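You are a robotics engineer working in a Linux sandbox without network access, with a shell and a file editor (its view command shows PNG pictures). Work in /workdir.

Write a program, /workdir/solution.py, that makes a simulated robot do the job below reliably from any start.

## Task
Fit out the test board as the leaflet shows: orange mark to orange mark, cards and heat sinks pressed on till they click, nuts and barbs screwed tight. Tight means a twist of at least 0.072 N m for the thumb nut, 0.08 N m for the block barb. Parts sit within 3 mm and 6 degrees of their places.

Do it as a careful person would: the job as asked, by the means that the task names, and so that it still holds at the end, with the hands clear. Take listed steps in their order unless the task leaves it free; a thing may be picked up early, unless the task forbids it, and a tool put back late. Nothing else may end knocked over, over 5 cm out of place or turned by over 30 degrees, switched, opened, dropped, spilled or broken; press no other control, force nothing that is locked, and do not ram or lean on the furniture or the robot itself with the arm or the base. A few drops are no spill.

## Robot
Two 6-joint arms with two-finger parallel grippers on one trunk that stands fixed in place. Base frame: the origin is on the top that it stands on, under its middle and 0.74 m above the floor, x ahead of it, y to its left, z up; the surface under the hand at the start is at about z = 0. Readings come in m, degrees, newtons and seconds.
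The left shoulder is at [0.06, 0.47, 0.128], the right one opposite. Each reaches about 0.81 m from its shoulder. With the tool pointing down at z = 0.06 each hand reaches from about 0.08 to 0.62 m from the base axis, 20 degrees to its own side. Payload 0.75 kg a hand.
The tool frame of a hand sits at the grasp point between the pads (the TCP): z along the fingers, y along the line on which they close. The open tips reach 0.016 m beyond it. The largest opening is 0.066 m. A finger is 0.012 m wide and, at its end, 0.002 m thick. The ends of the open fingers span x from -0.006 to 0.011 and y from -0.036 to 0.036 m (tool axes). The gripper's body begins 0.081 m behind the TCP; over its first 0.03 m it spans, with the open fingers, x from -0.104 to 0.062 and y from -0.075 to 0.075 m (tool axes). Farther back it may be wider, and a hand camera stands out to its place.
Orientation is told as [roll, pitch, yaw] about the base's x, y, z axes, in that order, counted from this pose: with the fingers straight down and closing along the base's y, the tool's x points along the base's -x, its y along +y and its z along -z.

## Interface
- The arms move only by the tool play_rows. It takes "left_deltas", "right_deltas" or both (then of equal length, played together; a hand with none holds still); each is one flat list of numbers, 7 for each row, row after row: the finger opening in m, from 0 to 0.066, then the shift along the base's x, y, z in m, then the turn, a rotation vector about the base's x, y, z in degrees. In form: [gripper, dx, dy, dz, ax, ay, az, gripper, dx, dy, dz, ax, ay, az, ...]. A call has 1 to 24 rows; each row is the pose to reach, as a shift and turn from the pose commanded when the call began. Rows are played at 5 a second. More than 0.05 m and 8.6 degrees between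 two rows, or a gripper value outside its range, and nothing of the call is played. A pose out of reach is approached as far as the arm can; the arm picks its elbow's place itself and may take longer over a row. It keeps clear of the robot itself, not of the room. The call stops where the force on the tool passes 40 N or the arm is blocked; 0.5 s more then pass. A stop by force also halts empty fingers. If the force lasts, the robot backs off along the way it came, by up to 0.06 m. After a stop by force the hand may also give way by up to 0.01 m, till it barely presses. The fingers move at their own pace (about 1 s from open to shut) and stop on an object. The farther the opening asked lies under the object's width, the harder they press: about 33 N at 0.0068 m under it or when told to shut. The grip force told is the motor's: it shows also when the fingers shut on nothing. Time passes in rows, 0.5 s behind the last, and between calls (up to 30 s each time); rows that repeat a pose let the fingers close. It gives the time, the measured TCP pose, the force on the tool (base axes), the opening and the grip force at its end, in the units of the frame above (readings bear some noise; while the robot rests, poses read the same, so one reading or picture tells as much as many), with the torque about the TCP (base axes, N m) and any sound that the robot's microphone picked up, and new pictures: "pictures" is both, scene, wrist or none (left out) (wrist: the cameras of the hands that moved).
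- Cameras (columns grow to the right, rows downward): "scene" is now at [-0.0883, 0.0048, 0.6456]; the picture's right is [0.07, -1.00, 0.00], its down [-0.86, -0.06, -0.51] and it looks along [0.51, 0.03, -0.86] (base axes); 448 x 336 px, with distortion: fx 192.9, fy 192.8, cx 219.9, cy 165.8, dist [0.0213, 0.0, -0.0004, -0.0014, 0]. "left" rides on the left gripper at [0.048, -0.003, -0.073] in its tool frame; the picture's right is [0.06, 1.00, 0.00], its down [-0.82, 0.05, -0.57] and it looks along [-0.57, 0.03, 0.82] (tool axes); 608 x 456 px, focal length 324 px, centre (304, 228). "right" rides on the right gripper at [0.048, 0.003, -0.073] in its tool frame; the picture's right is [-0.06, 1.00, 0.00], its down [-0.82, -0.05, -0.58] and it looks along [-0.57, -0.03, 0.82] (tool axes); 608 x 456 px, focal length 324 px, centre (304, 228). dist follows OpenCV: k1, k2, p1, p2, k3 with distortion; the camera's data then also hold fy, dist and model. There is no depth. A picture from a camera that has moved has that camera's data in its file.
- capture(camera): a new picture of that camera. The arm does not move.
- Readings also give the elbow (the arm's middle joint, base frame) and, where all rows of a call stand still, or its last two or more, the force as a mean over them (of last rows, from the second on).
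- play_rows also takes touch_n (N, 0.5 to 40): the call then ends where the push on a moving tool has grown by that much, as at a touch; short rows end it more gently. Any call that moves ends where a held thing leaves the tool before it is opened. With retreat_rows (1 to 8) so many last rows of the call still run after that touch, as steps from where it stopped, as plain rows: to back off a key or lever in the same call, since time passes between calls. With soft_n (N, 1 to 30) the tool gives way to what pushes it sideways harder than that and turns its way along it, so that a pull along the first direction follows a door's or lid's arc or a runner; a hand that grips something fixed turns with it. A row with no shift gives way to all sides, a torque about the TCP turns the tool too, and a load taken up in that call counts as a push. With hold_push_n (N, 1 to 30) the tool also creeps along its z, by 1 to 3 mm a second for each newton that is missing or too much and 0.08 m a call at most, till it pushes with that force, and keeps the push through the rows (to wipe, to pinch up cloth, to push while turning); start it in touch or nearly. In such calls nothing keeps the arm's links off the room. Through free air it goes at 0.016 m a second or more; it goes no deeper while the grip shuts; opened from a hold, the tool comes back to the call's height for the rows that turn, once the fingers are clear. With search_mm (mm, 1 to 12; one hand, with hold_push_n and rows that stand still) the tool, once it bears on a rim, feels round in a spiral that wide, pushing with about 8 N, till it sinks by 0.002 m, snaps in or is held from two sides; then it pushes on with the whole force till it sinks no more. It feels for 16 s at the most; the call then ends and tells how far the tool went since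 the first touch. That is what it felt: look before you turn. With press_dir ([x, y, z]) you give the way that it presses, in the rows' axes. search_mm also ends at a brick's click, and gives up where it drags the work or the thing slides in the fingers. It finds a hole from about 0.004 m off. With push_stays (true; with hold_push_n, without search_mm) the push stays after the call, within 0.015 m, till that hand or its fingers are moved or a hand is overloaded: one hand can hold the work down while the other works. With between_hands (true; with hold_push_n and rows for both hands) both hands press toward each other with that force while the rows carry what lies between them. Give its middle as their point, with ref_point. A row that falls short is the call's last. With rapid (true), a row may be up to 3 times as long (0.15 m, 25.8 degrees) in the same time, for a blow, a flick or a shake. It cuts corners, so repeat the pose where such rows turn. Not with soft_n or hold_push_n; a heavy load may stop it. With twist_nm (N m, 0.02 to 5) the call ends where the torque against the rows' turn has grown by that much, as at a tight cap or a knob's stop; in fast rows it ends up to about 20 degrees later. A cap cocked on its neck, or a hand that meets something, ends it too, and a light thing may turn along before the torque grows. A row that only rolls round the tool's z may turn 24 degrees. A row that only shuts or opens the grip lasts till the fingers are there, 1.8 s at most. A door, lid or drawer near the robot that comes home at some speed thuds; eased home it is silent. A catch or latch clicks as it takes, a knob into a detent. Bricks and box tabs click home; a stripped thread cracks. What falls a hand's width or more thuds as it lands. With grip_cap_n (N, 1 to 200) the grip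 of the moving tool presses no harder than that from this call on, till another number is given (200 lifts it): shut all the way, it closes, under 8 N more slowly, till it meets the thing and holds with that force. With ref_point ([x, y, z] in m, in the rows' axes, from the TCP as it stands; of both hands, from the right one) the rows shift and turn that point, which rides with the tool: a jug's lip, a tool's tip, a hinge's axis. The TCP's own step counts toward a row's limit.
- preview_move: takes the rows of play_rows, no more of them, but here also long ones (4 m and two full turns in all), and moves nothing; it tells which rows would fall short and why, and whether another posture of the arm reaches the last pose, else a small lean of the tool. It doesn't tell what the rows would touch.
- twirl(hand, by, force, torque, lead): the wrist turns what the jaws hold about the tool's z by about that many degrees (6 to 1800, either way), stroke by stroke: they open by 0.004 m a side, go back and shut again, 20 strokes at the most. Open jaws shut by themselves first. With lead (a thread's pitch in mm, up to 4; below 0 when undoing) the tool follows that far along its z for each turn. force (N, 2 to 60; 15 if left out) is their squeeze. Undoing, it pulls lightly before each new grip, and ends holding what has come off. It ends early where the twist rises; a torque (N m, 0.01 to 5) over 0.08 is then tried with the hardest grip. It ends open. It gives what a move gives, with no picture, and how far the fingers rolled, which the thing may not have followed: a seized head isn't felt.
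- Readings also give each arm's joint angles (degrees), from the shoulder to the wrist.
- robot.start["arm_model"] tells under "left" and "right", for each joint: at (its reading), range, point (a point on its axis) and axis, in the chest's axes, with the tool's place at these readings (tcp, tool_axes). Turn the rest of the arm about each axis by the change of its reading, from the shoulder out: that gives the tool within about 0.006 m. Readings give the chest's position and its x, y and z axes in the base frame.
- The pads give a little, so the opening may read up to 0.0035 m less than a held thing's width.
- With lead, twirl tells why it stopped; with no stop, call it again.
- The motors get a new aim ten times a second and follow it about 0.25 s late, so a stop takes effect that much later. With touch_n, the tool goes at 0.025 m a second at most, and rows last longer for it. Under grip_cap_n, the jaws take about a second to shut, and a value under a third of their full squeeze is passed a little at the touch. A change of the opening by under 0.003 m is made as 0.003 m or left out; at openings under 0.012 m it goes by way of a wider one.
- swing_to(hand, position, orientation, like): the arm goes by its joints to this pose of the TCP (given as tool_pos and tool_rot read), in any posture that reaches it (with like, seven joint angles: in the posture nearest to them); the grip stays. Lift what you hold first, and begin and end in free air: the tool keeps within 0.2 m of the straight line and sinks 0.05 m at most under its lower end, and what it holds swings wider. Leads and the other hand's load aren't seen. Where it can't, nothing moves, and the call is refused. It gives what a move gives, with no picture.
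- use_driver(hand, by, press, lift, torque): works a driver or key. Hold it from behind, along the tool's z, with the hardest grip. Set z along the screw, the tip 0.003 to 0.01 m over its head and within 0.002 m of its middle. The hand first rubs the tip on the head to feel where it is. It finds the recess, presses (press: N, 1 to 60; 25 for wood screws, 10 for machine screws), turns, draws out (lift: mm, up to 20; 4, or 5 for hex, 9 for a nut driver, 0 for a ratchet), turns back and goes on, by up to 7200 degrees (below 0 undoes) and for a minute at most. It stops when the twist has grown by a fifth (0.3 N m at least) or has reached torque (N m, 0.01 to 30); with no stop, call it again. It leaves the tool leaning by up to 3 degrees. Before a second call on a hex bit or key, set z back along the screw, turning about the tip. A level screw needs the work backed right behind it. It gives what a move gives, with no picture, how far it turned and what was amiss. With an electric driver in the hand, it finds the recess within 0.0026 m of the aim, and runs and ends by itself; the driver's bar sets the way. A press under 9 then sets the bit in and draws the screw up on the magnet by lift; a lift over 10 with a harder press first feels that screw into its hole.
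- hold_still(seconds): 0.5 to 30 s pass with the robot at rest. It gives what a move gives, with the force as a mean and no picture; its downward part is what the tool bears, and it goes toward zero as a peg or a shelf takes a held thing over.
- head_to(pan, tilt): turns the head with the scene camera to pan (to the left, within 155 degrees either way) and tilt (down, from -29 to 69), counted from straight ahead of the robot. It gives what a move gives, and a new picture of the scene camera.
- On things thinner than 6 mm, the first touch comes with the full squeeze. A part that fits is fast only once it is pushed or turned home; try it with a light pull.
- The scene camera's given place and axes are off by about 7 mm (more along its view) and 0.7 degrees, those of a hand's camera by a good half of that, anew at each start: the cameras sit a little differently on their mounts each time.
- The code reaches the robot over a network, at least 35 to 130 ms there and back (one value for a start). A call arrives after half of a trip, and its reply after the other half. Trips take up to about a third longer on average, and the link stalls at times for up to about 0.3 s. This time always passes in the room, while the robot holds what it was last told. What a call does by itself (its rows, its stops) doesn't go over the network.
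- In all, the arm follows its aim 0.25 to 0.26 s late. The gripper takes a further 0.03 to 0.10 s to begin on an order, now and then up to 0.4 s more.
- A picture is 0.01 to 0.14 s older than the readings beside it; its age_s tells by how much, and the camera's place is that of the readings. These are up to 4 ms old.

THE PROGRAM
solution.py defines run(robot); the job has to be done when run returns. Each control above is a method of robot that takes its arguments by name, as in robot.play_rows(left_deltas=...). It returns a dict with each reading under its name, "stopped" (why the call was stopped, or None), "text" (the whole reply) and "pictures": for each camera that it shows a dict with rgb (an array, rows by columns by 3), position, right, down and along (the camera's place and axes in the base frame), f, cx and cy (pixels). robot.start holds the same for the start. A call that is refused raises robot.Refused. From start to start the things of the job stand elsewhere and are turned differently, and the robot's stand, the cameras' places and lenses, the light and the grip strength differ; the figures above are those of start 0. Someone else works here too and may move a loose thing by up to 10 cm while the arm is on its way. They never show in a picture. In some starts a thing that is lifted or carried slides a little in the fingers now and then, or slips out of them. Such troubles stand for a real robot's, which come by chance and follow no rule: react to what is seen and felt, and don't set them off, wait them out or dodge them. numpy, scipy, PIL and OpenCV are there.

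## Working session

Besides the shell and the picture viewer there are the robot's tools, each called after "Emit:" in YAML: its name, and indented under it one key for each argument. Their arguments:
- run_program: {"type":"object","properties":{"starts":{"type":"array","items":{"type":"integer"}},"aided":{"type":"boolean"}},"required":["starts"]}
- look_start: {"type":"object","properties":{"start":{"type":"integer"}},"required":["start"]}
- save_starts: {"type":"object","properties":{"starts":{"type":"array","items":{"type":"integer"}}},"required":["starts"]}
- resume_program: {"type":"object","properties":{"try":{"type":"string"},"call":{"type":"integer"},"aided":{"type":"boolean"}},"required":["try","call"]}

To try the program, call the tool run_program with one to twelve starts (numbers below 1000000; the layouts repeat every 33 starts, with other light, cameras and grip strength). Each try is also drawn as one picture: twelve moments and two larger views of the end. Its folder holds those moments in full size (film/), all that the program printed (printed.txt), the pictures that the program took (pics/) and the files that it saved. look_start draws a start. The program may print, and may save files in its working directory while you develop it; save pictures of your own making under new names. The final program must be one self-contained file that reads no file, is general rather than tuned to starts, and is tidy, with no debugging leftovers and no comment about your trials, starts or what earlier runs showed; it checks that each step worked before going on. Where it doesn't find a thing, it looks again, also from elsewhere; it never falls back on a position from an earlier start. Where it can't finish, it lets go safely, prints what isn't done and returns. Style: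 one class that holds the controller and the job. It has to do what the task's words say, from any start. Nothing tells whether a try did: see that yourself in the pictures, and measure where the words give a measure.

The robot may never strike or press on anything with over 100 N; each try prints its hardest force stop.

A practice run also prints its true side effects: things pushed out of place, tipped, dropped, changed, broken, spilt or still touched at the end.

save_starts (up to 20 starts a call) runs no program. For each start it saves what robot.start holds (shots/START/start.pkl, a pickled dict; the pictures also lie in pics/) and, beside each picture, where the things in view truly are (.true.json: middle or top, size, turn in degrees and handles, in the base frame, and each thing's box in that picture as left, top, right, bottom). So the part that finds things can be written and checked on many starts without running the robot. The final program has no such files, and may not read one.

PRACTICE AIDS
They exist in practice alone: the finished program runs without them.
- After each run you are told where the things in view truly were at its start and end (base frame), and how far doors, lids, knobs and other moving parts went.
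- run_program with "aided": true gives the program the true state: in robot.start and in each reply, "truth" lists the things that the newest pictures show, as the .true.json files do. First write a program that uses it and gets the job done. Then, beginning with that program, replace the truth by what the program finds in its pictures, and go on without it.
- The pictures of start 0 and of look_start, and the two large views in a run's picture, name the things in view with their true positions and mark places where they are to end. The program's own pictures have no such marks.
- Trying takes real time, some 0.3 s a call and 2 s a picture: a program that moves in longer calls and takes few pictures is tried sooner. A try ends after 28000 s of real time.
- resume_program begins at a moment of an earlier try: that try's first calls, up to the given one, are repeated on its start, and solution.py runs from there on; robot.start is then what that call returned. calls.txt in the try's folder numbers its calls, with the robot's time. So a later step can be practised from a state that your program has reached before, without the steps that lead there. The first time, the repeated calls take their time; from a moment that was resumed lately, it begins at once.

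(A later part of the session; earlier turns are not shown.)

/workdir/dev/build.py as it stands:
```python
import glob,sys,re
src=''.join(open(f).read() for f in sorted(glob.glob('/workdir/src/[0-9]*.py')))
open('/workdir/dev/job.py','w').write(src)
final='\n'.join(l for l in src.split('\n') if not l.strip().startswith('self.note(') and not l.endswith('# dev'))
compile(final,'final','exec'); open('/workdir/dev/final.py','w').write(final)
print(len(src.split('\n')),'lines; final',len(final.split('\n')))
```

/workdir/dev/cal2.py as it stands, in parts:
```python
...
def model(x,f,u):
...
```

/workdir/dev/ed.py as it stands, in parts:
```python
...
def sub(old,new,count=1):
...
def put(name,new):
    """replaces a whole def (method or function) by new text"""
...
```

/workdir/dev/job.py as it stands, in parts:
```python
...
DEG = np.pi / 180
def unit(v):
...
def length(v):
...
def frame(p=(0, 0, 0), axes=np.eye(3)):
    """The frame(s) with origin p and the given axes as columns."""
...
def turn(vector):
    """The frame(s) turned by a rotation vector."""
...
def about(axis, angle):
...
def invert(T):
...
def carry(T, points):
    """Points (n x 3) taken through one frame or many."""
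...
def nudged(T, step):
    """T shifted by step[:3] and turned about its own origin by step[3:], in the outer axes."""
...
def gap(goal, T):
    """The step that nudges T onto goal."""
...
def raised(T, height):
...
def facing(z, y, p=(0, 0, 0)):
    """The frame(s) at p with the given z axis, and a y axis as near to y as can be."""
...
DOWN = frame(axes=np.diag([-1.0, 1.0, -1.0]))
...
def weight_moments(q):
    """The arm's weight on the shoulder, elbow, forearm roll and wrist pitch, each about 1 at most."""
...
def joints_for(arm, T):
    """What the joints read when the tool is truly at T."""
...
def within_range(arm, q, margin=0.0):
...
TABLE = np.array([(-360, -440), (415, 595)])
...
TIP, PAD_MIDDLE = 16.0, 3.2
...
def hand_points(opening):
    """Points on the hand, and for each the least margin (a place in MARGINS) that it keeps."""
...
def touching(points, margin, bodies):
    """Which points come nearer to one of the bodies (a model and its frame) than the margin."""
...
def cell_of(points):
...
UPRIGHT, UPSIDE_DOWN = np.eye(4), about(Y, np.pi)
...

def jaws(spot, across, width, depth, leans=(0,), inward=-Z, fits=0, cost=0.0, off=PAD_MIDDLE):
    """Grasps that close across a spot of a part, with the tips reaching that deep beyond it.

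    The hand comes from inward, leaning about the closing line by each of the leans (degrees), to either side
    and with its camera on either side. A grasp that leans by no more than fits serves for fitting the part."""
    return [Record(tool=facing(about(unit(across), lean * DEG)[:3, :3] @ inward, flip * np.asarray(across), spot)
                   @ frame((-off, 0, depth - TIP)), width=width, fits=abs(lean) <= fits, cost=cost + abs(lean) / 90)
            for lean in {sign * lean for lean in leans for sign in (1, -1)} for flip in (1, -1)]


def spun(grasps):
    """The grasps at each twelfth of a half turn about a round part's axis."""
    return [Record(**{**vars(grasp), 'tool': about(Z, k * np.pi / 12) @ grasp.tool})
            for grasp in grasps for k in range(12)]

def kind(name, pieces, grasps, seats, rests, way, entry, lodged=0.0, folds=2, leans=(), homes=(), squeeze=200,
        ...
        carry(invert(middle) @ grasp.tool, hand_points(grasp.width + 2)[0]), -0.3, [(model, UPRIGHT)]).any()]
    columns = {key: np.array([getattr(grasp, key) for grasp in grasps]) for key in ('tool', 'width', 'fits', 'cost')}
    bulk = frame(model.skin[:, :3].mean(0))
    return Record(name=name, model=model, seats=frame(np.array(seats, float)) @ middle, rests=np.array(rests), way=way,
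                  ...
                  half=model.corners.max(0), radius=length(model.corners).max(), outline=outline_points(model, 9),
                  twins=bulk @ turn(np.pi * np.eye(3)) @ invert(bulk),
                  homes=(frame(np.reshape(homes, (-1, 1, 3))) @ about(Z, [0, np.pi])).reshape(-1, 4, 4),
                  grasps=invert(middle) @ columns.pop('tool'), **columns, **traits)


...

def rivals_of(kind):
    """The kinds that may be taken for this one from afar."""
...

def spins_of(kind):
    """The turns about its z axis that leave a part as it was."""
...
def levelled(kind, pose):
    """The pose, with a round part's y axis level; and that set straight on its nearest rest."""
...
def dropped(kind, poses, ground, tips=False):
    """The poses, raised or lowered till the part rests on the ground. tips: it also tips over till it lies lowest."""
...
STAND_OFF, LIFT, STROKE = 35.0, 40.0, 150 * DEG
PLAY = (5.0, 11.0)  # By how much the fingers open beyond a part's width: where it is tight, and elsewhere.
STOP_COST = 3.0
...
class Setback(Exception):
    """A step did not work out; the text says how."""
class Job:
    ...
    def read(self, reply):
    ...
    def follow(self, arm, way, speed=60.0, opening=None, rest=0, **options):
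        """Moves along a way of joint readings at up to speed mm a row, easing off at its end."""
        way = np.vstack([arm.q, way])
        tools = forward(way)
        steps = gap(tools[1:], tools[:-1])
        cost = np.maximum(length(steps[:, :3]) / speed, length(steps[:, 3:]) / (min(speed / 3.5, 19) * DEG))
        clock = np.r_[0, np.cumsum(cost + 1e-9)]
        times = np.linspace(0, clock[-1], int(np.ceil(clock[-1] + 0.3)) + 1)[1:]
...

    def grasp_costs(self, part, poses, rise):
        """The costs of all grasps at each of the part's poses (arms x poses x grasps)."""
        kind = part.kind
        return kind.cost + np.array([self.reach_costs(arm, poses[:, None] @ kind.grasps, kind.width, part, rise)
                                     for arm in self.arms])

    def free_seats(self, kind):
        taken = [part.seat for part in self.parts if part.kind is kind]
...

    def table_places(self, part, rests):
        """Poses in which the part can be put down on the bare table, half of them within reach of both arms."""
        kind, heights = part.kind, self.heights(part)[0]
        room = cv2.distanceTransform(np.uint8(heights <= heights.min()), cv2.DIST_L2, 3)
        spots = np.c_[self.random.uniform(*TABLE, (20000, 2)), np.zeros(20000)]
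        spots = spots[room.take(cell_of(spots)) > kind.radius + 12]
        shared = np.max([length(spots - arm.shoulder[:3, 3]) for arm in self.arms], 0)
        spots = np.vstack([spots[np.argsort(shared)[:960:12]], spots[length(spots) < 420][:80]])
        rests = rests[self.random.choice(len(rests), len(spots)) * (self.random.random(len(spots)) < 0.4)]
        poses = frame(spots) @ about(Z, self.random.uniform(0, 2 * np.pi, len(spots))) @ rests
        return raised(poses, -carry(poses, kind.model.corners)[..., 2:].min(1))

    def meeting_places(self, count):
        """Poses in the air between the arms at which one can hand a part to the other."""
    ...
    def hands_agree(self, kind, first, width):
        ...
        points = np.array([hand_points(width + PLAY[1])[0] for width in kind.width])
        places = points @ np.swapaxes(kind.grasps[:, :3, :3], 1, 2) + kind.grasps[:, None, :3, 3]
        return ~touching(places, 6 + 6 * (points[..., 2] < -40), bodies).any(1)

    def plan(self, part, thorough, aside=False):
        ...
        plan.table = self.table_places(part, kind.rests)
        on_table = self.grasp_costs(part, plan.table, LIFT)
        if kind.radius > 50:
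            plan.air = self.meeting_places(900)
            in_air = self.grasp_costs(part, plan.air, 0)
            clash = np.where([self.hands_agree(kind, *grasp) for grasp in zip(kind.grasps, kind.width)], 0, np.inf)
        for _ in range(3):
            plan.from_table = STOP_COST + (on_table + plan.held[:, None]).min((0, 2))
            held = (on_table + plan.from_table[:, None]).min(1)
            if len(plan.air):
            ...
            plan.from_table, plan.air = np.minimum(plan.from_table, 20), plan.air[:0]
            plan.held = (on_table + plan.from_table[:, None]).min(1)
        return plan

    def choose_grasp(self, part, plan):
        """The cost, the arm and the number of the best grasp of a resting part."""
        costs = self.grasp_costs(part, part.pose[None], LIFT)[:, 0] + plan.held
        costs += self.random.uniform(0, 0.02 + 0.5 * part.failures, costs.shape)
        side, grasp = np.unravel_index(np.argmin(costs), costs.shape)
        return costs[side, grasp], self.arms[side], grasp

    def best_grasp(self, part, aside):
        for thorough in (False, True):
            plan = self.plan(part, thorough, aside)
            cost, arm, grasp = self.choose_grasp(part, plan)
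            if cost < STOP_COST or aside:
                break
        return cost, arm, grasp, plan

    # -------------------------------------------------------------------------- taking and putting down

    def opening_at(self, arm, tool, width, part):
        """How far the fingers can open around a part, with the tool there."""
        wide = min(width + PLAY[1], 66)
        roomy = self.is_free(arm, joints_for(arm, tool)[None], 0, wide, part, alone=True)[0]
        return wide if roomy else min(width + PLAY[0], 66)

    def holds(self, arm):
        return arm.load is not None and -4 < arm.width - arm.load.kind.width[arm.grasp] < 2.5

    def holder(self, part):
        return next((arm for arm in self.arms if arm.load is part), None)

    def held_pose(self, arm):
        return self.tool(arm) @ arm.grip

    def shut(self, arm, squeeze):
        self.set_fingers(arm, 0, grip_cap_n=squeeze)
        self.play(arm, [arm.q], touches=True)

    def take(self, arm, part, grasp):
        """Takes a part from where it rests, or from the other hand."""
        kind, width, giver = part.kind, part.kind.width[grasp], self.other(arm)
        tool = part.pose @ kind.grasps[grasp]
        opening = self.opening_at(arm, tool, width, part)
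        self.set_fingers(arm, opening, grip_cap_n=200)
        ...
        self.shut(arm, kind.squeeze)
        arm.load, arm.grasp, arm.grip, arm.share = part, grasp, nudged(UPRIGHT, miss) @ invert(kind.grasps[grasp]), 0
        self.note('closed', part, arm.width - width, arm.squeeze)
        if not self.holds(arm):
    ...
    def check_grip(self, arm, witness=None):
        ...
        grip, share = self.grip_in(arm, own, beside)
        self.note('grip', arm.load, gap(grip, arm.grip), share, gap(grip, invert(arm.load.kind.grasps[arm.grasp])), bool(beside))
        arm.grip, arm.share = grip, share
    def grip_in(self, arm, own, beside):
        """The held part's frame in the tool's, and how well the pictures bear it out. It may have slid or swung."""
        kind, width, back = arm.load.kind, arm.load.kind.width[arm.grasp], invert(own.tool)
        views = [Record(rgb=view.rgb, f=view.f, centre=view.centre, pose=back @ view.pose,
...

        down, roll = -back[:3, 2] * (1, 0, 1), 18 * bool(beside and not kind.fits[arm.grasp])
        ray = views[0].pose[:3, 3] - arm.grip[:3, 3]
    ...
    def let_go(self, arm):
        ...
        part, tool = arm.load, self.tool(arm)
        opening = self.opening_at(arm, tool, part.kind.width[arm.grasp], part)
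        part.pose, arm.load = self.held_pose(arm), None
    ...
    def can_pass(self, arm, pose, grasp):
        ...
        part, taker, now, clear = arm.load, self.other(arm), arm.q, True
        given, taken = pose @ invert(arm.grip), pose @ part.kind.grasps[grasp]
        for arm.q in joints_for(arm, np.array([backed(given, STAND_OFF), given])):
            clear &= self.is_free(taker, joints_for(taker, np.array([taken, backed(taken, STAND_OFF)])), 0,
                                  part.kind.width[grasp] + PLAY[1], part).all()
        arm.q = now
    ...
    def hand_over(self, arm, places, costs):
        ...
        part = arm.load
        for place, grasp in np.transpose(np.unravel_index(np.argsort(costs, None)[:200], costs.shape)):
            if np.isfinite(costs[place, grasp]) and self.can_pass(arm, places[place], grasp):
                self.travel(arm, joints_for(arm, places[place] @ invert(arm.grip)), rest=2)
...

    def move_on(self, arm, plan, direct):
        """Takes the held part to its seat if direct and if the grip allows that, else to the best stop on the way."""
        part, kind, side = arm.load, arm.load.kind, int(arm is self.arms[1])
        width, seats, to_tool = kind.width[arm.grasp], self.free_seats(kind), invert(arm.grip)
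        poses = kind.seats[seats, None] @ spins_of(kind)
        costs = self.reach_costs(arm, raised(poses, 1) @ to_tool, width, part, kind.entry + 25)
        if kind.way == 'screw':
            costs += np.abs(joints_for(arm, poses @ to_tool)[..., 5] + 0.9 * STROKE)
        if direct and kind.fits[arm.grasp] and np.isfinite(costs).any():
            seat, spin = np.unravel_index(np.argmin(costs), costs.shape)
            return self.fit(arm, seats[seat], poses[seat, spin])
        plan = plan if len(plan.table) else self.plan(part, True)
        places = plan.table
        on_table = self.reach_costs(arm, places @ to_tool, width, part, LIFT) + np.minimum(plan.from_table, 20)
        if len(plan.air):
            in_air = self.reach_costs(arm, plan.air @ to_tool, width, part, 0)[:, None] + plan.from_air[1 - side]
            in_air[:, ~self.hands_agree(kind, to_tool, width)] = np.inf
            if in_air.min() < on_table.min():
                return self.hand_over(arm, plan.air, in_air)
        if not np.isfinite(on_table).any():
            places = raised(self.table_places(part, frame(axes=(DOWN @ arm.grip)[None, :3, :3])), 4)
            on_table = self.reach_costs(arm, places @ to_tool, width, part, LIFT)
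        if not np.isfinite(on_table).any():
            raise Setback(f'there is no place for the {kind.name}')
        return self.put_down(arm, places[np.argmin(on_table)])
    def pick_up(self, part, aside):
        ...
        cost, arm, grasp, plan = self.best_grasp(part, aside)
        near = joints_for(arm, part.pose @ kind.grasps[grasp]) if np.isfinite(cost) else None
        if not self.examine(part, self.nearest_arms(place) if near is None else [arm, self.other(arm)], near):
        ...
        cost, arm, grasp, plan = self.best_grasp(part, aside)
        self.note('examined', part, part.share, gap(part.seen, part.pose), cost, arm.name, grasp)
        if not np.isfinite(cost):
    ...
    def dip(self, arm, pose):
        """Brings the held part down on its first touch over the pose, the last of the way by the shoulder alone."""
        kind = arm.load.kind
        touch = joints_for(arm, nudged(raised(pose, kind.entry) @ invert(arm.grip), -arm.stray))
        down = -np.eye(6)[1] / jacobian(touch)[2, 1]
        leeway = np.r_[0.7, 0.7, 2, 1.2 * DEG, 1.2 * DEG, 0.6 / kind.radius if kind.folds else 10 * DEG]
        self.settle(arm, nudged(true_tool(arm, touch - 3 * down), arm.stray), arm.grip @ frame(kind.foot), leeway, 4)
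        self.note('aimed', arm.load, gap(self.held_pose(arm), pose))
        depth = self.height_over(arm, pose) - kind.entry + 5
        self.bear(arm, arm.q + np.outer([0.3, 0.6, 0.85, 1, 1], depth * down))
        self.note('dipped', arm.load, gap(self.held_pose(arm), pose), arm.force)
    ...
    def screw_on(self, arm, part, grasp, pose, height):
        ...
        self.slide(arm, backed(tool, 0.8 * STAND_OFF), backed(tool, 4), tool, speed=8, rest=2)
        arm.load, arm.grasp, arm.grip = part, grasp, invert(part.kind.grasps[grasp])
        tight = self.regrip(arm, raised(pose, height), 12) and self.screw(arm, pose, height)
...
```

```bash
cd /workdir; cat dev/p2.py dev/lay.py dev/x_base.py; cat dev/ed.py; grep -n "def " dev/tools.py; cp -r src src_bak3
```

```text
from tools import *
for run,name,at in (('027_start2','square heat sink',None),('027_start20','long heat sink',None),('027_start23','narrow heat sink',None),('027_start5','long heat sink',None),('027_start5','narrow heat sink',None),('027_start8','narrow heat sink',None),('027_start14','graphics card',None),('027_start20','graphics card',None),('027_start8','mounting spring',None),('027_start20','mounting spring',None)):
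    j=revive(run,at)
    for p in j.loose_parts():
        if p.kind.name==name:
            print(run,name,'world',p.pose[:3,3].round(),'base',(invert(j.base)@p.pose)[:3,3].round(),'x',p.pose[:3,0],'z',p.pose[:3,2],'fails',p.failures); why(j,p)
            t=time.time(); c=j.best_grasp(p,False); print('    best',c[0],c[2],'%.1fs'%(time.time()-t))
from tools import *
import json
def layout(n):
    t=json.load(open(f'/workdir/shots/{n}/pics/000_scene.true.json')); t=t if isinstance(t,list) else t['things']
    st=[np.array(x['centre'])*1000 for x in t if x['name']=='memory stick']
    return t,st
def pose_of(t,shift):
    k=KIND[t['name']]; c=np.array(t['centre'])*1000+shift; yaw=t['yaw']*DEG
    if k.name=='processor': return frame(c)@about(Z,yaw+np.pi/2)
    if k.folds: return frame(c)@about(Z,yaw+np.pi/2)@(ON_SIDE if t['tilt']>60 else UPRIGHT)
    return frame(c)@about(Z,yaw+np.pi/2)@(about(X,np.pi/2)@about(Z,np.pi/2) if t['tilt']>60 else UPRIGHT)
def job_for(n):
    t,st=layout(n); j=revive('027_start2',200); 
    dx=st[0][0]+8; dy=max(s[1] for s in st)-283; base=frame((-dx,-dy,0))
    for a in j.arms: a.errors=np.zeros(23); a.shoulder=base@frame(SHOULDERS[a.name]); a.q=j.parking(a,25)
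    j.base=base; j.furnish(); sh=base[:3,3]
    j.parts=[Record(kind=KIND[x['name']],pose=pose_of(x,sh),seat=None,failures=0) for x in t if x['name'] in KIND and x['name'] not in('graphics card','memory stick')]
    for p in j.parts:
        if p.kind.name!='processor': p.pose=dropped(p.kind,levelled(p.kind,p.pose)[1][None],j.ground(p))[0]
    return j
if __name__=='__main__':
  for n in range(33):
    j=job_for(n); out=[]
    for p in j.parts:
        c=j.best_grasp(p,False)[0]
        if c>=(6 if p.pose[2,2]>0.9 else 9): out.append('%s%s %s %.1f'%(p.kind.name.split()[0 if 'sink' in p.kind.name else -1],'' if p.pose[2,2]>.9 else '(lying)',(invert(j.base)@p.pose)[:2,3].round().astype(int),c))
    print(n,j.base[:2,3].round(),'; '.join(out),flush=True)
import sys,time,pickle,os,traceback,re; sys.path.insert(0,'/workdir/dev')
from job import *
np.set_printoptions(precision=2,suppress=True,linewidth=190)
KIND={k.name:k for k in KINDS}
def plain(bodies):
    names={id(m):n for n,m in dict(F1=FINGERS[1],F0=FINGERS[-1],PALM=PALM,FORE=FORE,UPPER=UPPER).items()}; names.update({id(k.model):k.name for k in KINDS})
    return [(names[id(m)],T) for m,T in bodies]
def fmt(x):
    if isinstance(x,np.ndarray) and x.shape==(6,): return '[%.1f %.1f %.1f | %.1f %.1f %.1f]'%(*x[:3],*x[3:]/DEG)
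    if isinstance(x,np.ndarray): return str(x.round(1))
    return '%.2f'%x if isinstance(x,(float,np.floating)) else str(x)
class Logged(Job):
    limit=3000; patience=600; t=0; t_add=0
    def __init__(s,robot):
        sys.stdout=open('out.txt','w',buffering=1); os.makedirs('w',exist_ok=True)
        s.n=0; s.tag=''; s.things={}; s.moves=[]; s.views=[]; s.t0=time.time(); s.reply=robot.start; super().__init__(robot); s.heed(robot.start)
        s.start_no=int(re.search(r'start(\d+)',os.getcwd()).group(1))
    def heed(s,r):
        s.truth=r.get('truth') or []
        for t in s.truth:
            c=np.array(t['centre'])*1000
            for k in list(s.things):
                if k[0]==t['name'] and length(c-k[1:])<5: del s.things[k]
            s.things[(t['name'],*c)]=t
    def shift(s): return np.r_[np.round((s.base[:2,3]-(-303,-25))/50)*50+(-303,-25),0]
    def true_near(s,part,place=None):
        place=part.pose[:3,3] if place is None else place
        c=[(np.array(t['centre'])*1000+s.shift(),t) for t in s.truth if t['name']==part.kind.name]
        if not c: return ''
        p,t=min(c,key=lambda c:length(c[0]-place)); return 'true %s yaw %s tilt %s'%(p.round(),t.get('yaw'),t.get('tilt'))
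    def note(s,what,part,*a):
        print('%4d'%s.n,what,*[fmt(x) for x in a], ('%s at %s up %s %s'%(part.kind.name,part.pose[:3,3].round(1),part.pose[2,:3].round(2),s.true_near(part))) if what in('examined','verified','doubtful','not found') else '', ' '.join('%.2f'%f.value for f in getattr(part,'fits',[])) if what in('examined','doubtful','not found') else '')
    def call(s,control,**a):
        if s.limit and (s.t>s.limit or s.t-s.t_add>s.patience): raise TimeoutError('guard')
        try: r=super().call(control,**a)
        except Setback as e: print('    ',s.n,'REFUSED',e); raise
        s.n+=1; s.heed(r); s.reply=r; s.t=r.get('t') or s.t
        extra=[l for l in r['text'].split('\n') if l and not l.startswith(('t:','left_','right_','chest','head pan','left joints','right joints','truth','stops so far'))]
        if control not in('capture','head_to') and extra: print('    ',s.n,control,'|'.join(extra)[:420],'| stopped:' if r.get('stopped') else '',r.get('stopped') or '')
        return r
    def play(s,arm,rows,opening=None,touches=False,**o):
        q0,l0=arm.q,arm.aim; ok=super().play(arm,rows,opening,touches,**o); s.moves.append((s.n,arm.name,q0,l0,np.array(rows),arm.q,arm.aim,np.r_[arm.force,arm.torque],ok,{**o,'touches':touches})); return ok
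    def shoot(s,cam):
        v=super().shoot(cam); v.n=s.n; cv2.imwrite('w/%03d.png'%s.n,v.rgb[:,:,::-1]); return v
    def place_view(s,v):
        v=super().place_view(v); a=v.arm
        if not hasattr(v,'tag'): v.tag,v.truth=s.tag,s.truth
        pickle.dump(dict(n=v.n,tag=v.tag,arm=a.name,q=v.q,pose=v.pose,tool=v.tool,width=v.width,f=v.f,fix=v.fix,truth=v.truth,blockers=plain(v.blockers),cover=plain(v.cover),
            mount=mount_frame(a),load=a.load and (a.load.kind.name,a.grasp,a.grip),parts=[(p.kind.name,p.pose,p.seat) for p in s.parts]),open('w/%03d.pkl'%v.n,'wb'))
        return v
    def save(s,name='state.pkl'):
        ix=lambda p:None if p is None else [i for i,q in enumerate(s.parts) if q is p][0]
        pickle.dump(dict(n=s.n,arms=[{**vars(a),'load':ix(a.load)} for a in s.arms],base=s.base,moves=s.moves if name=='state.pkl' else [],things=s.things,leaflet=s.leaflet,blanks=[(k.name,p) for k,p in s.blanks],
            parts=[{**{k:v for k,v in vars(p).items() if k not in('views','fits')},'kind':p.kind.name} for p in s.parts]),open(name,'wb'))
        print('saved',name,s.n,'calls',round(time.time()-s.t0),'s real',round(time.process_time(),1),'s cpu, t',s.now())
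    def now(s): return s.reply.get('t') or s.reply.get('time') or (re.search(r't: ([\d.]+)',s.reply.get('text','')) or [0,None])[1]
    def mark(s): s.save('w/at%d.pk'%s.n)
    def restore(s,name):
        st=pickle.load(open(name,'rb')); s.parts=[Record(**{**p,'kind':KIND[p['kind']]}) for p in st['parts']]
        s.arms=[Record(**{**a,'load':None if a['load'] is None else s.parts[a['load']]}) for a in st['arms']]
        s.base,s.leaflet,s.n=st['base'],st['leaflet'],st['n']; s.blanks=[(KIND[k],p) for k,p in st['blanks']]; s.furnish(); s.read(s.robot.start)
    def quick(s):
        import glob
        for d in sorted(glob.glob('/workdir/runs/*_start%d'%s.start_no))[::-1]:
            f=sorted(glob.glob(d+'/w/at*.pk'),key=lambda f:int(f.split('at')[-1][:-3]))
            if f and int(d.split('/')[-1][:3])>=22 and int(f[0].split('at')[-1][:-3])>60:
                s.restore(f[0]); s.n=0; print('quick from',f[0])
                for a in s.arms: a.aim,a.adrift=a.q,True; s.follow(a,s.arc_way(a.q,s.parking(a,0)),50); a.stray=np.zeros(6)
                for p in s.parts:
                    if p.kind is SPRING and p.pose[2,2]<0: p.pose=p.pose@UPSIDE_DOWN
                return True
        return False
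    def fit(s,arm,seat,pose): s.mark(); return super().fit(arm,seat,pose)
    def add(s,kind): s.t_add=s.t; print('=====',kind.name,'t',s.t); s.mark(); return super().add(kind)
    def hand_over(s,arm,*a): print('     hand over from',arm.name); return super().hand_over(arm,*a)
    def search(s,kind): print('     search',kind.name,s.missed_at.round()); return super().search(kind)
    def take(s,arm,part,grasp):
        T=part.pose@part.kind.grasps[grasp]; print('     take',part.kind.name,arm.name,grasp,'lean %.0f'%np.degrees(np.arccos(np.clip(-T[2,2],-1,1))),'w',part.kind.width[grasp],'fits',part.kind.fits[grasp]); return super().take(arm,part,grasp)
    def job(s,todo=None,fresh=True):
        try:
            if fresh=='quick' and s.quick(): pass
            elif fresh: s.start_up(); print('missing',[(k.name,s.missing(k)) for k in KINDS if s.missing(k)],'t',s.reply.get('t'))
            for kind in ([KINDS[k] for k in todo] if todo else [k for k in KINDS for _ in s.free_seats(k)]):
                try: s.add(kind)
                except Setback as e:
                    print('GAVE UP',e); s.stand_down()
                    if kind.name in('water block','mounting spring'): break
            s.stand_down(); print('LEFT',[(k.name,len(s.free_seats(k))) for k in KINDS if s.free_seats(k)])
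        except Exception: print(traceback.format_exc())
        finally: s.save()
import re,glob
def sub(old,new,count=1):
    hits=[f for f in glob.glob('/workdir/src/*.py') if old in open(f).read()]
    assert len(hits)==1,(len(hits),old[:80]); s=open(hits[0]).read(); assert s.count(old)==count,(s.count(old),old[:80]); open(hits[0],'w').write(s.replace(old,new))
def put(name,new):
    """replaces a whole def (method or function) by new text"""
    hits=[]
    for f in glob.glob('/workdir/src/*.py'):
        s=open(f).read(); m=re.search(r'^( *)def %s\(.*?(?=\n\n+\1(?:def |# -----|class |[A-Z_]+(?:, [A-Z_]+)* = |# )|\n\n\ndef |\n*\Z)'%name,s,re.S|re.M)
        if m and len(m.group(1))==len(new.lstrip('\n'))-len(new.lstrip()): hits.append((f,s,m))
    assert len(hits)==1,(name,len(hits)); f,s,m=hits[0]; open(f,'w').write(s[:m.start()]+new.strip('\n')+s[m.end():])
5:def load(run,tag=None,ns=None,state='state.pkl'):
17:def truth(st):
19:def dummy(st):
23:def vis(model,T,v,others=()):
27:def crop(v,items,centre,half,size=380,gamma=0.8,upright=True):
38:def ortho(v,T,xr,yr,z,res=0.15,gamma=0.8,tick=10):
43:def ticks(im,xr,yr,res,tick):
50:def sheet(ims,cols,out='a'):
54:def flow(ims,width,out='a'):
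63:def thing(st,name,near=None):
66:def aim(V):
71:def share(model,T,V,blockers=(),w=0.6):
78:def fingermask(v):
80:def dims(make,P,sets,free=None,rounds=3,span=1.2,doubt=None,step=1.5,blockers=()):
94:def revive(run,at=None):
102:def why(j,part,pose=None,rise=LIFT):
```

```bash
cd /workdir/dev; cat > /tmp/x.py <<'EOF'
from ed import *
put('jaws','''
def jaws(spot, across, width, depth, leans=(0,), inward=-Z, fits=0, cost=0.0, off=PAD_MIDDLE):
    """Grasps that close across a spot of a part, with the tips reaching that deep beyond it.

    The hand comes from inward, leaning about the closing line by each of the leans (degrees), to either side
    and with its camera on either side. A grasp that leans by no more than fits serves for fitting the part."""
    return [Record(tool=facing(about(unit(across), lean * DEG)[:3, :3] @ inward, flip * np.asarray(across), spot)
                   @ frame((-off, 0, depth - TIP)), width=width, fits=abs(lean) <= fits, cost=cost + abs(lean) / 90)
            for lean in {sign * lean for lean in leans for sign in (1, -1)} for flip in (1, -1)]
''')
sub('''    columns = {key: np.array([getattr(grasp, key) for grasp in grasps]) for key in ('tool', 'width', 'fits', 'cost')}
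''','''    for grasp in grasps:
        grasp.tool = grasp.start = invert(middle) @ grasp.tool
        grasp.span = grasp.width
    columns = {key: np.array([getattr(grasp, key) for grasp in grasps]) for key in ('tool', 'width', 'fits', 'cost')}
''')
sub('''                  grasps=invert(middle) @ columns.pop('tool'), **columns, **traits)
''','''                  grasps=grasps, **columns, **traits)
''')
sub('''def rivals_of(kind):''','''def between_fingers(kind, tools, rim):
    """From where to where the part extends along the closing line, within the fingers' outline grown by the rim."""
    points = np.float32(np.vstack([kind.model.edges[:, :3], kind.model.skin[::2, :3]]))
    extents = []
    for some in np.array_split(np.float32(invert(tools)), len(tools) // 200 + 1):
        x, y, z = np.moveaxis(carry(some, points), -1, 0)
        inside = (z < TIP + rim) & (np.abs(x - PAD_MIDDLE) < 5 + rim + 0.24 * (TIP - z))
        extents.append(np.c_[np.where(inside, y, 99).min(1), np.where(inside, y, -99).max(1)])
    return np.vstack(extents).T


def stray_grasps(kind, random, count):
    """Listed grasps, shifted and turned at random on the faces that they close on, and set askew to them.

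    Gives the listed ones' numbers, the tool's frames when shut and before that, and the skews."""
    numbers, pads = random.integers(len(kind.grasps), size=count), frame((PAD_MIDDLE, 0, TIP - 4))
    shifts, skews = random.normal(size=(2, count, 3)) * (1, 0, 1) * random.random((2, count, 1))
    shut = kind.tool[numbers] @ pads @ frame(shifts * (2 + 0.2 * kind.radius)) @ about(Y, random.uniform(0, 7, count))
    return numbers, shut @ invert(pads), shut @ turn(skews * 20 * DEG) @ invert(pads), length(skews) * 20 * DEG


def rivals_of(kind):''')
put('grasp_costs','''
    def grasp_costs(self, part, poses, rise):
        """The costs of all grasps at each of the part's poses (arms x poses x grasps)."""
        kind = part.kind
        return kind.cost + np.array([self.reach_costs(arm, poses[:, None] @ kind.tool, kind.width, part, rise)
                                     for arm in self.arms])
''')
put('table_places','''
    def table_places(self, part, rests):
        """Poses in which the part can be put down on the bare table, half of them within reach of both arms."""
        kind, heights = part.kind, self.heights(part)[0]
        count = max(15000 // len(kind.grasps), 80)
        room = cv2.distanceTransform(np.uint8(heights <= heights.min()), cv2.DIST_L2, 3)
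        spots = np.c_[self.random.uniform(*TABLE, (20000, 2)), np.zeros(20000)]
        spots = spots[room.take(cell_of(spots)) > kind.radius + 12]
        shared = np.max([length(spots - arm.shoulder[:3, 3]) for arm in self.arms], 0)
        spots = np.vstack([self.random.choice(spots[np.argsort(shared)[:960]], count), spots[length(spots) < 420][:count]])
        rests = rests[self.random.choice(len(rests), len(spots)) * (self.random.random(len(spots)) < 0.4)]
        return on_table(kind, frame(spots) @ about(Z, self.random.uniform(0, 2 * np.pi, len(spots))) @ rests)
''')
sub('''def spins_of(kind):''','''def on_table(kind, poses):
    return raised(poses, -carry(poses, kind.model.corners)[..., 2:].min(-2))


def spins_of(kind):''')
sub('''        places = points @ np.swapaxes(kind.grasps[:, :3, :3], 1, 2) + kind.grasps[:, None, :3, 3]
''','''        places = carry(kind.tool, points)
''')
sub('''        on_table = self.grasp_costs(part, plan.table, LIFT)
''','''        at_rest = self.grasp_costs(part, plan.table, LIFT)
''')
sub('''for grasp in zip(kind.grasps, kind.width)], 0, np.inf)''','''for grasp in zip(kind.tool, kind.width)], 0, np.inf)''')
sub('''STOP_COST + (on_table + plan.held[:, None]).min((0, 2))
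            held = (on_table + plan.from_table[:, None]).min(1)''','''STOP_COST + (at_rest + plan.held[:, None]).min((0, 2))
            held = (at_rest + plan.from_table[:, None]).min(1)''')
sub('''            plan.held = (on_table + plan.from_table[:, None]).min(1)''','''            plan.held = (at_rest + plan.from_table[:, None]).min(1)''')
put('choose_grasp','''
    def choose_grasp(self, part, plan):
        """The best of the listed grasps of a resting part: its cost, the arm and the grasp."""
        costs = self.grasp_costs(part, part.pose[None], LIFT)[:, 0] + plan.held
        costs += self.random.uniform(0, 0.02 + 0.5 * part.failures, costs.shape)
        side, number = np.unravel_index(np.argmin(costs), costs.shape)
        return costs[side, number], self.arms[side], part.kind.grasps[number]

    def table_stops(self, arm, part, grip, width, plan):
        """The cost and the pose at which the hand best lets go of the part at one of the plan's places on the table.

        Where the hand would get too low, it sets the part down tilted or drops it a little."""
        righting = unit(np.cross((plan.table @ invert(grip))[:, :3, 2], -Z))
        best = np.inf, None
        for degrees, height, cost in ((0, 0, 0), (7, 0, 1.5), (0, 3, 2), (12, 2, 4), (20, 3, 9)):
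            if cost + plan.from_table.min() < best[0]:
                poses = nudged(plan.table, np.c_[0 * righting, degrees * DEG * righting])
                poses = raised(on_table(part.kind, poses), height)
                costs = cost + np.minimum(plan.from_table, 20) + self.reach_costs(arm, poses @ invert(grip), width, part, LIFT)
                best = min(best, (costs.min(), poses[np.argmin(costs)]), key=lambda stop: stop[0])
        return best

    def air_stops(self, arm, part, grip, width, plan):
        """What it costs to pass the part on, at each of the plan's places in the air and to each grasp."""
        if not len(plan.air):
            return np.full((1, 1), np.inf)
        costs = self.reach_costs(arm, plan.air @ invert(grip), width, part, 0)[:, None] + plan.from_air[int(arm is self.arms[0])]
        return np.where(self.hands_agree(part.kind, invert(grip), width), costs, np.inf)

    def improvise(self, part, plan):
        """Grasps for a part that the listed ones don't get at, each with its cost and its arm."""
        kind, found = part.kind, []
        numbers, tools, starts, skews = stray_grasps(kind, self.random, 60000)
        steep = np.flatnonzero(((part.pose @ starts)[:, 2, 2] < -0.3) & (skews < 27 * DEG))
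        for arm in self.arms:
            rows = steep[within_range(arm, joints_for(arm, part.pose @ starts[steep]), 2 * DEG)][:3000]
            for rim in (-2.5, 2):
                ends = between_fingers(kind, tools[rows], rim)
                rows = rows[(np.abs(ends * [[-1], [1]] - kind.width[numbers[rows]] / 2) < 0.8).all(0)]
            low, high = between_fingers(kind, starts[rows], 2)
            centred, spans = starts[rows] @ frame(np.outer(low + high, Y) / 2), 2 * np.ceil((high - low) / 2)
            costs = 2 + skews[rows] / (10 * DEG) + length(carry(invert(tools[rows]), kind.bulk[None])[:, 0, ::2] - (3, 10)) / 15
            costs += 2 * self.reach_costs(arm, part.pose @ centred, spans, part, LIFT) + np.where(spans > 61, np.inf, 0)
            for k in np.argsort(costs)[:min(np.isfinite(costs).sum(), 5)]:
                grasp = Record(tool=tools[rows[k]], start=centred[k], width=kind.width[numbers[rows[k]]], span=spans[k], fits=False)
                if not touching(carry(grasp.start, hand_points(grasp.span + 2)[0]), 0, [(kind.model, UPRIGHT)]).any():
                    hold = arm, part, invert(grasp.tool), grasp.width, plan
                    found.append((costs[k] + min(self.table_stops(*hold)[0], self.air_stops(*hold).min(), 25), arm, grasp))
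        return found
''')
put('best_grasp','''
    def best_grasp(self, part, aside):
        """The cost, the arm and the grasp by which a resting part is best taken, and the plan for what follows."""
        for thorough in (False, True):
            plan = self.plan(part, thorough, aside)
            best = self.choose_grasp(part, plan)
            if best[0] < STOP_COST or aside:
                break
        if len(plan.table) and best[0] > plan.from_table.min() + 4:
            best = min([best, *self.improvise(part, plan)], key=lambda option: option[0])
        return *best, plan
''')
sub('''                  twins=bulk @ turn(np.pi * np.eye(3)) @ invert(bulk),''','''                  bulk=bulk[:3, 3], twins=bulk @ turn(np.pi * np.eye(3)) @ invert(bulk),''')
sub('''-4 < arm.width - arm.load.kind.width[arm.grasp] < 2.5''','''-4 < arm.width - arm.grasp.width < 2.5''')
sub('''        kind, width, giver = part.kind, part.kind.width[grasp], self.other(arm)
        tool = part.pose @ kind.grasps[grasp]
        opening = self.opening_at(arm, tool, width, part)''','''        kind, tool, giver = part.kind, part.pose @ grasp.start, self.other(arm)
        opening = self.opening_at(arm, tool, grasp.span, part)''')
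sub('''nudged(UPRIGHT, miss) @ invert(kind.grasps[grasp]), 0
        self.note('closed', part, arm.width - width, arm.squeeze)''','''nudged(UPRIGHT, miss) @ invert(grasp.tool), 0
        self.note('closed', part, arm.width - grasp.width, arm.squeeze)''')
sub('''gap(grip, invert(arm.load.kind.grasps[arm.grasp]))''','''gap(grip, invert(arm.grasp.tool))''')
sub('''arm.load.kind, arm.load.kind.width[arm.grasp], invert(own.tool)''','''arm.load.kind, arm.grasp.width, invert(own.tool)''')
sub('''not kind.fits[arm.grasp])''','''not arm.grasp.fits)''')
sub('''self.opening_at(arm, tool, part.kind.width[arm.grasp], part)''','''self.opening_at(arm, tool, arm.grasp.width, part)''')
sub('''pose @ part.kind.grasps[grasp]
        for arm.q in''','''pose @ grasp.tool
        for arm.q in''')
sub('''part.kind.width[grasp] + PLAY[1], part).all()''','''grasp.width + PLAY[1], part).all()''')
sub('''        for place, grasp in np.transpose(np.unravel_index(np.argsort(costs, None)[:200], costs.shape)):
            if np.isfinite(costs[place, grasp]) and''','''        for place, number in np.transpose(np.unravel_index(np.argsort(costs, None)[:200], costs.shape)):
            grasp = part.kind.grasps[number]
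            if np.isfinite(costs[place, number]) and''')
put('move_on','''
    def move_on(self, arm, plan, direct):
        """Takes the held part to its seat if direct and if the grip allows that, else to the best stop on the way."""
        part, kind, width = arm.load, arm.load.kind, arm.grasp.width
        seats, to_tool = self.free_seats(kind), invert(arm.grip)
        poses = kind.seats[seats, None] @ spins_of(kind)
        costs = self.reach_costs(arm, raised(poses, 1) @ to_tool, width, part, kind.entry + 25)
        if kind.way == 'screw':
            costs += np.abs(joints_for(arm, poses @ to_tool)[..., 5] + 0.9 * STROKE)
        if direct and arm.grasp.fits and np.isfinite(costs).any():
            seat, spin = np.unravel_index(np.argmin(costs), costs.shape)
            return self.fit(arm, seats[seat], poses[seat, spin])
        plan = plan if len(plan.table) else self.plan(part, True)
        cost, pose = self.table_stops(arm, part, arm.grip, width, plan)
        in_air = self.air_stops(arm, part, arm.grip, width, plan)
        if in_air.min() < cost:
            return self.hand_over(arm, plan.air, in_air)
        if pose is None:
            places = self.table_places(part, frame(axes=(DOWN @ arm.grip)[None, :3, :3]))
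            pose = self.table_stops(arm, part, arm.grip, width, Record(table=places, from_table=np.zeros(len(places))))[1]
        if pose is None:
            raise Setback(f'there is no place for the {kind.name}')
        return self.put_down(arm, pose)
''')
sub('''near = joints_for(arm, part.pose @ kind.grasps[grasp]) if''','''near = joints_for(arm, part.pose @ grasp.start) if''')
sub('''cost, arm.name, grasp)''','''cost, arm.name)''')
sub('''        kind = arm.load.kind
        self.play(arm, [arm.q], kind.width[arm.grasp] + 8)
        self.roll(arm, -STROKE, 22)
        tool = facing(-Z, self.tool(arm)[:3, 1], (pose @ kind.grasps[arm.grasp])[:3, 3])
        self.note('regrip', arm.load, gap(self.tool(arm), tool))
        with contextlib.suppress(Setback):
            self.settle(arm, tool, frame(10 * Z), np.r_[1.3, 1.3, 1.6, 2 * DEG, 2 * DEG, 10 * DEG])
        self.shut(arm, squeeze)''','''        def centre(leeway):
            tool = facing(-Z, self.tool(arm)[:3, 1], (pose @ arm.grasp.tool)[:3, 3])
            self.note('regrip', arm.load, gap(self.tool(arm), tool))
            with contextlib.suppress(Setback):
                self.settle(arm, tool, frame(10 * Z), leeway * np.r_[1.3, 1.3, 1.6, 2 * DEG, 2 * DEG, 10 * DEG])

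        self.play(arm, [arm.q], arm.grasp.width + 8)
        centre(1.5)
        self.roll(arm, -STROKE, 22)
        centre(1)
        self.shut(arm, squeeze)''')
sub('''@ part.kind.grasps[grasp]
        self.set_fingers(arm, part.kind.width[grasp] + 8)''','''@ grasp.tool
        self.set_fingers(arm, grasp.width + 8)''')
sub('''part, grasp, invert(part.kind.grasps[grasp])''','''part, grasp, invert(grasp.tool)''')
sub('''        cost = np.maximum(length(steps[:, :3]) / speed, length(steps[:, 3:]) / (min(speed / 3.5, 19) * DEG))
''','''        strides = np.abs(np.diff(way, axis=0)) / DEG
        cost = np.max([length(steps[:, :3]) / speed, length(steps[:, 3:]) / (min(speed / 3.5, 19) * DEG),
                       strides[:, 1] / (9.5 - 7 * np.abs(weight_moments(way[1:])[:, 0])), strides[:, 2] / 10], 0)
''')
sub('''"""Moves along a way of joint readings at up to speed mm a row, easing off at its end."""''','''"""Moves along a way of joint readings at up to speed mm a row, easing off at its end.

        The more of the arm's weight the shoulder bears, the slower it turns."""''')
EOF
PYTHONPATH=. python3 /tmp/x.py; cd ..; python3 dev/build.py; grep -n "kind.grasps\|\.width\[" src/*.py; sed -n 94,125p dev/tools.py
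```

```text
2441 lines; final 2419
src/24_parts.py:161:    numbers, pads = random.integers(len(kind.grasps), size=count), frame((PAD_MIDDLE, 0, TIP - 4))
src/75_plan.py:35:        count = max(15000 // len(kind.grasps), 80)
src/75_plan.py:90:        return costs[side, number], self.arms[side], part.kind.grasps[number]
src/75_plan.py:122:                rows = rows[(np.abs(ends * [[-1], [1]] - kind.width[numbers[rows]] / 2) < 0.8).all(0)]
src/75_plan.py:128:                grasp = Record(tool=tools[rows[k]], start=centred[k], width=kind.width[numbers[rows[k]]], span=spans[k], fits=False)
src/80_handle.py:151:            grasp = part.kind.grasps[number]
def revive(run,at=None):
    """A job as it was at a checkpoint (the last one up to call at)."""
    d=glob.glob(f'/workdir/runs/{run}')[0]; f=d+'/state.pkl'
    if at is not None: f=d+'/w/at%d.pk'%max(n for n in (int(f.split('at')[-1][:-3]) for f in glob.glob(d+'/w/at*.pk')) if n<=at)
    st=pickle.load(open(f,'rb')); j=Job.__new__(Job); j.random=np.random.default_rng(0); j.maps={}
    j.parts=[Record(**{**p,'kind':KIND[p['kind']]}) for p in st['parts']]
    j.arms=[Record(**{**a,'load':None if a['load'] is None else j.parts[a['load']]}) for a in st['arms']]
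    j.base,j.leaflet=st['base'],st['leaflet']; j.blanks=[(KIND[k],p) for k,p in st['blanks']]; j.furnish(); j.things=st['things']; j.note=lambda *a:None; return j
def why(j,part,pose=None,rise=LIFT):
    pose=part.pose if pose is None else pose; kind=part.kind; tools=pose@kind.grasps
    for arm in j.arms:
        q=joints_for(arm,tools); above=carry(tools,PALM.corners)[...,2].min(1)>5
        r=above&within_range(arm,q,2*DEG); b=r&within_range(arm,joints_for(arm,backed(tools,STAND_OFF)),1.5*DEG); u=b&within_range(arm,joints_for(arm,raised(tools,rise)),1.5*DEG)
        o=u&off_own_body(arm,q); f=np.isfinite(j.reach_costs(arm,tools,kind.width,part,rise))
        print('   ',arm.name,'above',above.sum(),'range',r.sum(),'backed',b.sum(),'raised',u.sum(),'own',o.sum(),'free',f.sum(),np.flatnonzero(f)[:20])
```

```bash
cd /workdir/dev; sed -i 's/tools=pose@kind.grasps/tools=pose@kind.tool/' tools.py
python3 - <<'EOF'
s=open('x_base.py').read()
s=s.replace("""T=part.pose@part.kind.grasps[grasp]; print('     take',part.kind.name,arm.name,grasp,'lean %.0f'%np.degrees(np.arccos(np.clip(-T[2,2],-1,1))),'w',part.kind.width[grasp],'fits',part.kind.fits[grasp])""","""T=part.pose@grasp.start; print('     take',part.kind.name,arm.name,gname(part.kind,grasp),'lean %.0f'%np.degrees(np.arccos(np.clip(-T[2,2],-1,1))),'w',grasp.width,'fits',grasp.fits)""")
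s=s.replace("class Logged","""def gname(kind,g):
    n=[i for i,h in enumerate(kind.grasps) if h is g]
    return n[0] if n else 'IMPROVISED skew %.0f span %.0f'%(length(gap(g.start,g.tool)[3:])/DEG,g.span)
class Logged""")
open('x_base.py','w').write(s)
s=open('p2.py').read()
s=s.replace("print('    best',c[0],c[2],'%.1fs'%(time.time()-t))","print('    best %.1f'%c[0],c[1].name,gname(p.kind,c[2]),'lean %.0f'%np.degrees(np.arccos(-(p.pose@c[2].start)[2,2])),'%.1fs'%(time.time()-t))").replace("; why(j,p)","")
open('p2.py','w').write(s)
EOF
head -4 tools.py; python3 p2.py
```

```text
import sys,time,pickle,os,glob; sys.path.insert(0,'/workdir/dev')
from job import *
np.set_printoptions(precision=2,suppress=True,linewidth=190)
MODELS=dict(F1=FINGERS[1],F0=FINGERS[-1],PALM=PALM,FORE=FORE,UPPER=UPPER,**{k.name:k.model for k in KINDS}); KIND={k.name:k for k in KINDS}
027_start2 square heat sink world [-243.  209.    8.] base [ 53. 339.   8.] x [ 0.52  0.85 -0.  ] z [-0.  0.  1.] fails 16Traceback (most recent call last):
  File "/workdir/dev/p2.py", line 7, in <module>
    t=time.time(); c=j.best_grasp(p,False); print('    best %.1f'%c[0],c[1].name,gname(p.kind,c[2]),'lean %.0f'%np.degrees(np.arccos(-(p.pose@c[2].start)[2,2])),'%.1fs'%(time.time()-t))
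                                                                                 ^^^^^
NameError: name 'gname' is not defined. Did you mean: 'name'?
```

```bash
cd /workdir/dev; cat >> tools.py <<'EOF'
def gname(kind,g):
    n=[i for i,h in enumerate(kind.grasps) if h is g]
    return n[0] if n else 'IMPROVISED skew %.0f span %.0f'%(length(gap(g.start,g.tool)[3:])/DEG,g.span)
EOF
python3 p2.py
```

```text
027_start2 square heat sink world [-243.  209.    8.] base [ 53. 339.   8.] x [ 0.52  0.85 -0.  ] z [-0.  0.  1.] fails 16
    best inf left 0 lean 0 0.2s
027_start20 long heat sink world [-207.  283.    5.] base [ 97. 310.   5.] x [-0.22  0.98 -0.05] z [0.   0.05 1.  ] fails 16
    best 7.1 left IMPROVISED skew 13 span 24 lean 42 0.4s
027_start23 narrow heat sink world [-169.  360.    7.] base [126. 587.   7.] x [-0.   -0.01  1.  ] z [-0.79 -0.62 -0.01] fails 16
    best 25.1 left IMPROVISED skew 6 span 58 lean 33 0.4s
027_start5 long heat sink world [-228.  151.    7.] base [ 69. 120.   7.] x [-0.86 -0.5   0.01] z [0.01 0.01 1.  ] fails 16
    best inf left 0 lean 1 0.2s
027_start5 narrow heat sink world [-219.  273.    7.] base [ 78. 242.   7.] x [ 0.  0. -1.] z [-0.74 -0.67 -0.  ] fails 16
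    best 11.6 left IMPROVISED skew 0 span 50 lean 31 0.4s
027_start8 narrow heat sink world [-154.   68.    7.] base [ 92. 140.   7.] x [-0. -0.  1.] z [-0.54 -0.84 -0.01] fails 15
    best 27.8 left IMPROVISED skew 0 span 22 lean 37 0.4s
027_start14 graphics card world [120. 140.  15.] base [423. 163.  15.] x [-0.    0.51  0.86] z [ 0.01 -0.86  0.51] fails 19
    best 12.7 left IMPROVISED skew 3 span 52 lean 31 1.5s
027_start20 graphics card world [ 32. 140.  15.] base [337. 166.  15.] x [-0.    0.51  0.86] z [-0.   -0.86  0.51] fails 3
    best 15.3 left IMPROVISED skew 1 span 52 lean 30 1.5s
027_start8 mounting spring world [-92. -78.  14.] base [155.  -5.  14.] x [ 0.97 -0.25 -0.  ] z [ 0. -0.  1.] fails 16
    best 5.7 left IMPROVISED skew 1 span 12 lean 12 0.7s
027_start8 mounting spring world [175. -57.   8.] base [421.  16.   8.] x [-1.   -0.09  0.03] z [-0.03  0.03 -1.  ] fails 0
    best 27.0 right IMPROVISED skew 0 span 14 lean 17 0.7s
027_start20 mounting spring world [-225.    8.    9.] base [79. 35.  9.] x [-1.    0.04 -0.02] z [ 0.01 -0.08 -1.  ] fails 0
    best 23.9 left IMPROVISED skew 0 span 14 lean 52 0.7s
027_start20 mounting spring world [ -11. -247.   13.] base [ 293. -220.   13.] x [-0.97 -0.25  0.02] z [-0.02  0.01 -1.  ] fails 0
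    best 27.0 right IMPROVISED skew 0 span 14 lean 1 0.6s
027_start20 mounting spring world [ 120. -275.    9.] base [ 424. -248.    9.] x [ 0.97 -0.24  0.  ] z [0. 0. 1.] fails 0
    best 0.0 right 32 lean 0 0.0s
```

```bash
cd /workdir/dev; python3 - <<'EOF'
s=open('lay.py').read()
s=s.replace("c=j.best_grasp(p,False)[0]","c,a,g,_=j.best_grasp(p,False)").replace("%.1f'%(p.kind","%.1f %s'%(p.kind").replace(".astype(int),c))",".astype(int),c,'*' if isinstance(gname(p.kind,g),str) else ''))")
s=s.replace("if p.kind.name!='processor': p.pose=dropped(p.kind,levelled(p.kind,p.pose)[1][None],j.ground(p))[0]","p.pose=dropped(p.kind,levelled(p.kind,p.pose)[1][None],j.ground(p))[0]")
open('lay.py','w').write(s)
EOF
time python3 lay.py
```

```text
0 [-303.  -25.] nut(lying) [193  47] 10.1 *; barb(lying) [ 564 -176] 10.7 *
1 [-303.  -25.] narrow(lying) [120  72] 10.4 *; barb(lying) [145 -54] 10.2 *; barb(lying) [ 378 -144] 10.2 *
2 [-303. -125.] processor [ 274 -123] inf ; square [ 60 333] inf ; nut [ 198 -285] 8.0 ; barb(lying) [470 -63] 16.1 
3 [-253.  -25.] spring(lying) [ 339 -122] 22.4 *; narrow(lying) [ 78 125] 11.6 *; long [ 37 264] 7.3 *; barb(lying) [  41 -126] 10.7 *; barb(lying) [65 70] 11.1 *
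4 [-303.  -25.] narrow(lying) [245 508] 10.4 *; barb(lying) [ 425 -132] 10.1 *
5 [-303.   25.] long [ 75 126] 7.9 *; barb(lying) [ 451 -235] 10.0 *; barb(lying) [ 116 -191] 10.3 *
6 [-303.  -25.] narrow(lying) [106 108] 11.0 *
7 [-253.  -25.] spring [  25 -341] inf 
8 [-253.  -75.] 
9 [-253.   25.] narrow(lying) [ 70 312] 19.6 *
10 [-303.  -75.] processor [ 242 -125] inf ; barb(lying) [144  79] 10.5 *
11 [-303.  -25.] narrow(lying) [ 94 260] 11.1 *; barb(lying) [ 370 -119] 10.3 *
12 [-303.  -25.] barb(lying) [ 166 -311] 22.2 *
13 [-303.  -25.] square [ 28 234] 6.7 *
14 [-303.  -25.] 
15 [-303.  -25.] spring [ 115 -370] inf ; narrow(lying) [196 416] 10.9 *
16 [-303.  -25.] spring(lying) [ 305 -338] 22.5 *; barb(lying) [ 355 -317] 10.2 
17 [-303.  -25.] narrow(lying) [189 384] 10.6 *
18 [-303.  -75.] processor [ 317 -145] inf ; narrow(lying) [330 562] 10.2 *; square [ 38 190] 6.2 ; barb(lying) [138 -40] 16.3 *
19 [-303.  -25.] 
20 [-303.  -25.] narrow(lying) [221 440] 10.8 *; long [ 96 309] 6.8 *; barb(lying) [ 86 -71] 17.1 *
21 [-303.  -25.] narrow(lying) [398 510] 10.4 *; barb(lying) [148 -13] 10.5 *
22 [-303.  -75.] processor [ 255 -178] inf ; barb(lying) [ 369 -267] 9.4 *
23 [-303. -225.] barb(lying) [404 -39] 10.2 *
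24 [-253.  -75.] barb(lying) [ 99 -28] 11.3 *
25 [-303. -125.] barb(lying) [165 168] 10.9 *; barb(lying) [ 160 -184] 9.7 *
26 [-303. -225.] nut(lying) [199 -54] 11.7 *; barb(lying) [151 -50] 11.0 *
27 [-253.   25.] narrow(lying) [ 87 339] 9.0 *; barb(lying) [ 134 -252] 27.3 *
28 [-253.   25.] spring(lying) [ 331 -176] 22.2 *; long [504 225] inf ; barb(lying) [ 392 -197] 10.9 *
29 [-253.  -75.] spring(lying) [362 -79] 14.4 *; narrow(lying) [ 38 121] 23.5 *; barb(lying) [ 88 -93] 14.3 *
30 [-253.   25.] nut [ 138 -377] 6.1 *; barb(lying) [ 111 -293] 22.6 *; barb(lying) [  12 -290] 11.0 *
31 [-253.   25.] spring(lying) [146 -68] 22.6 *; spring(lying) [ 245 -173] 22.2 *; narrow(lying) [ 24 343] inf ; square [ 31 273] 6.8 ; barb(lying) [ 438 -156] 10.2 *
32 [-303.  -25.] narrow(lying) [159 310] 10.5 *; barb(lying) [478 -20] 10.1 *; barb(lying) [ 195 -145] 10.1 *
real	1m56.871s
user	1m53.269s
sys	0m4.687s
```

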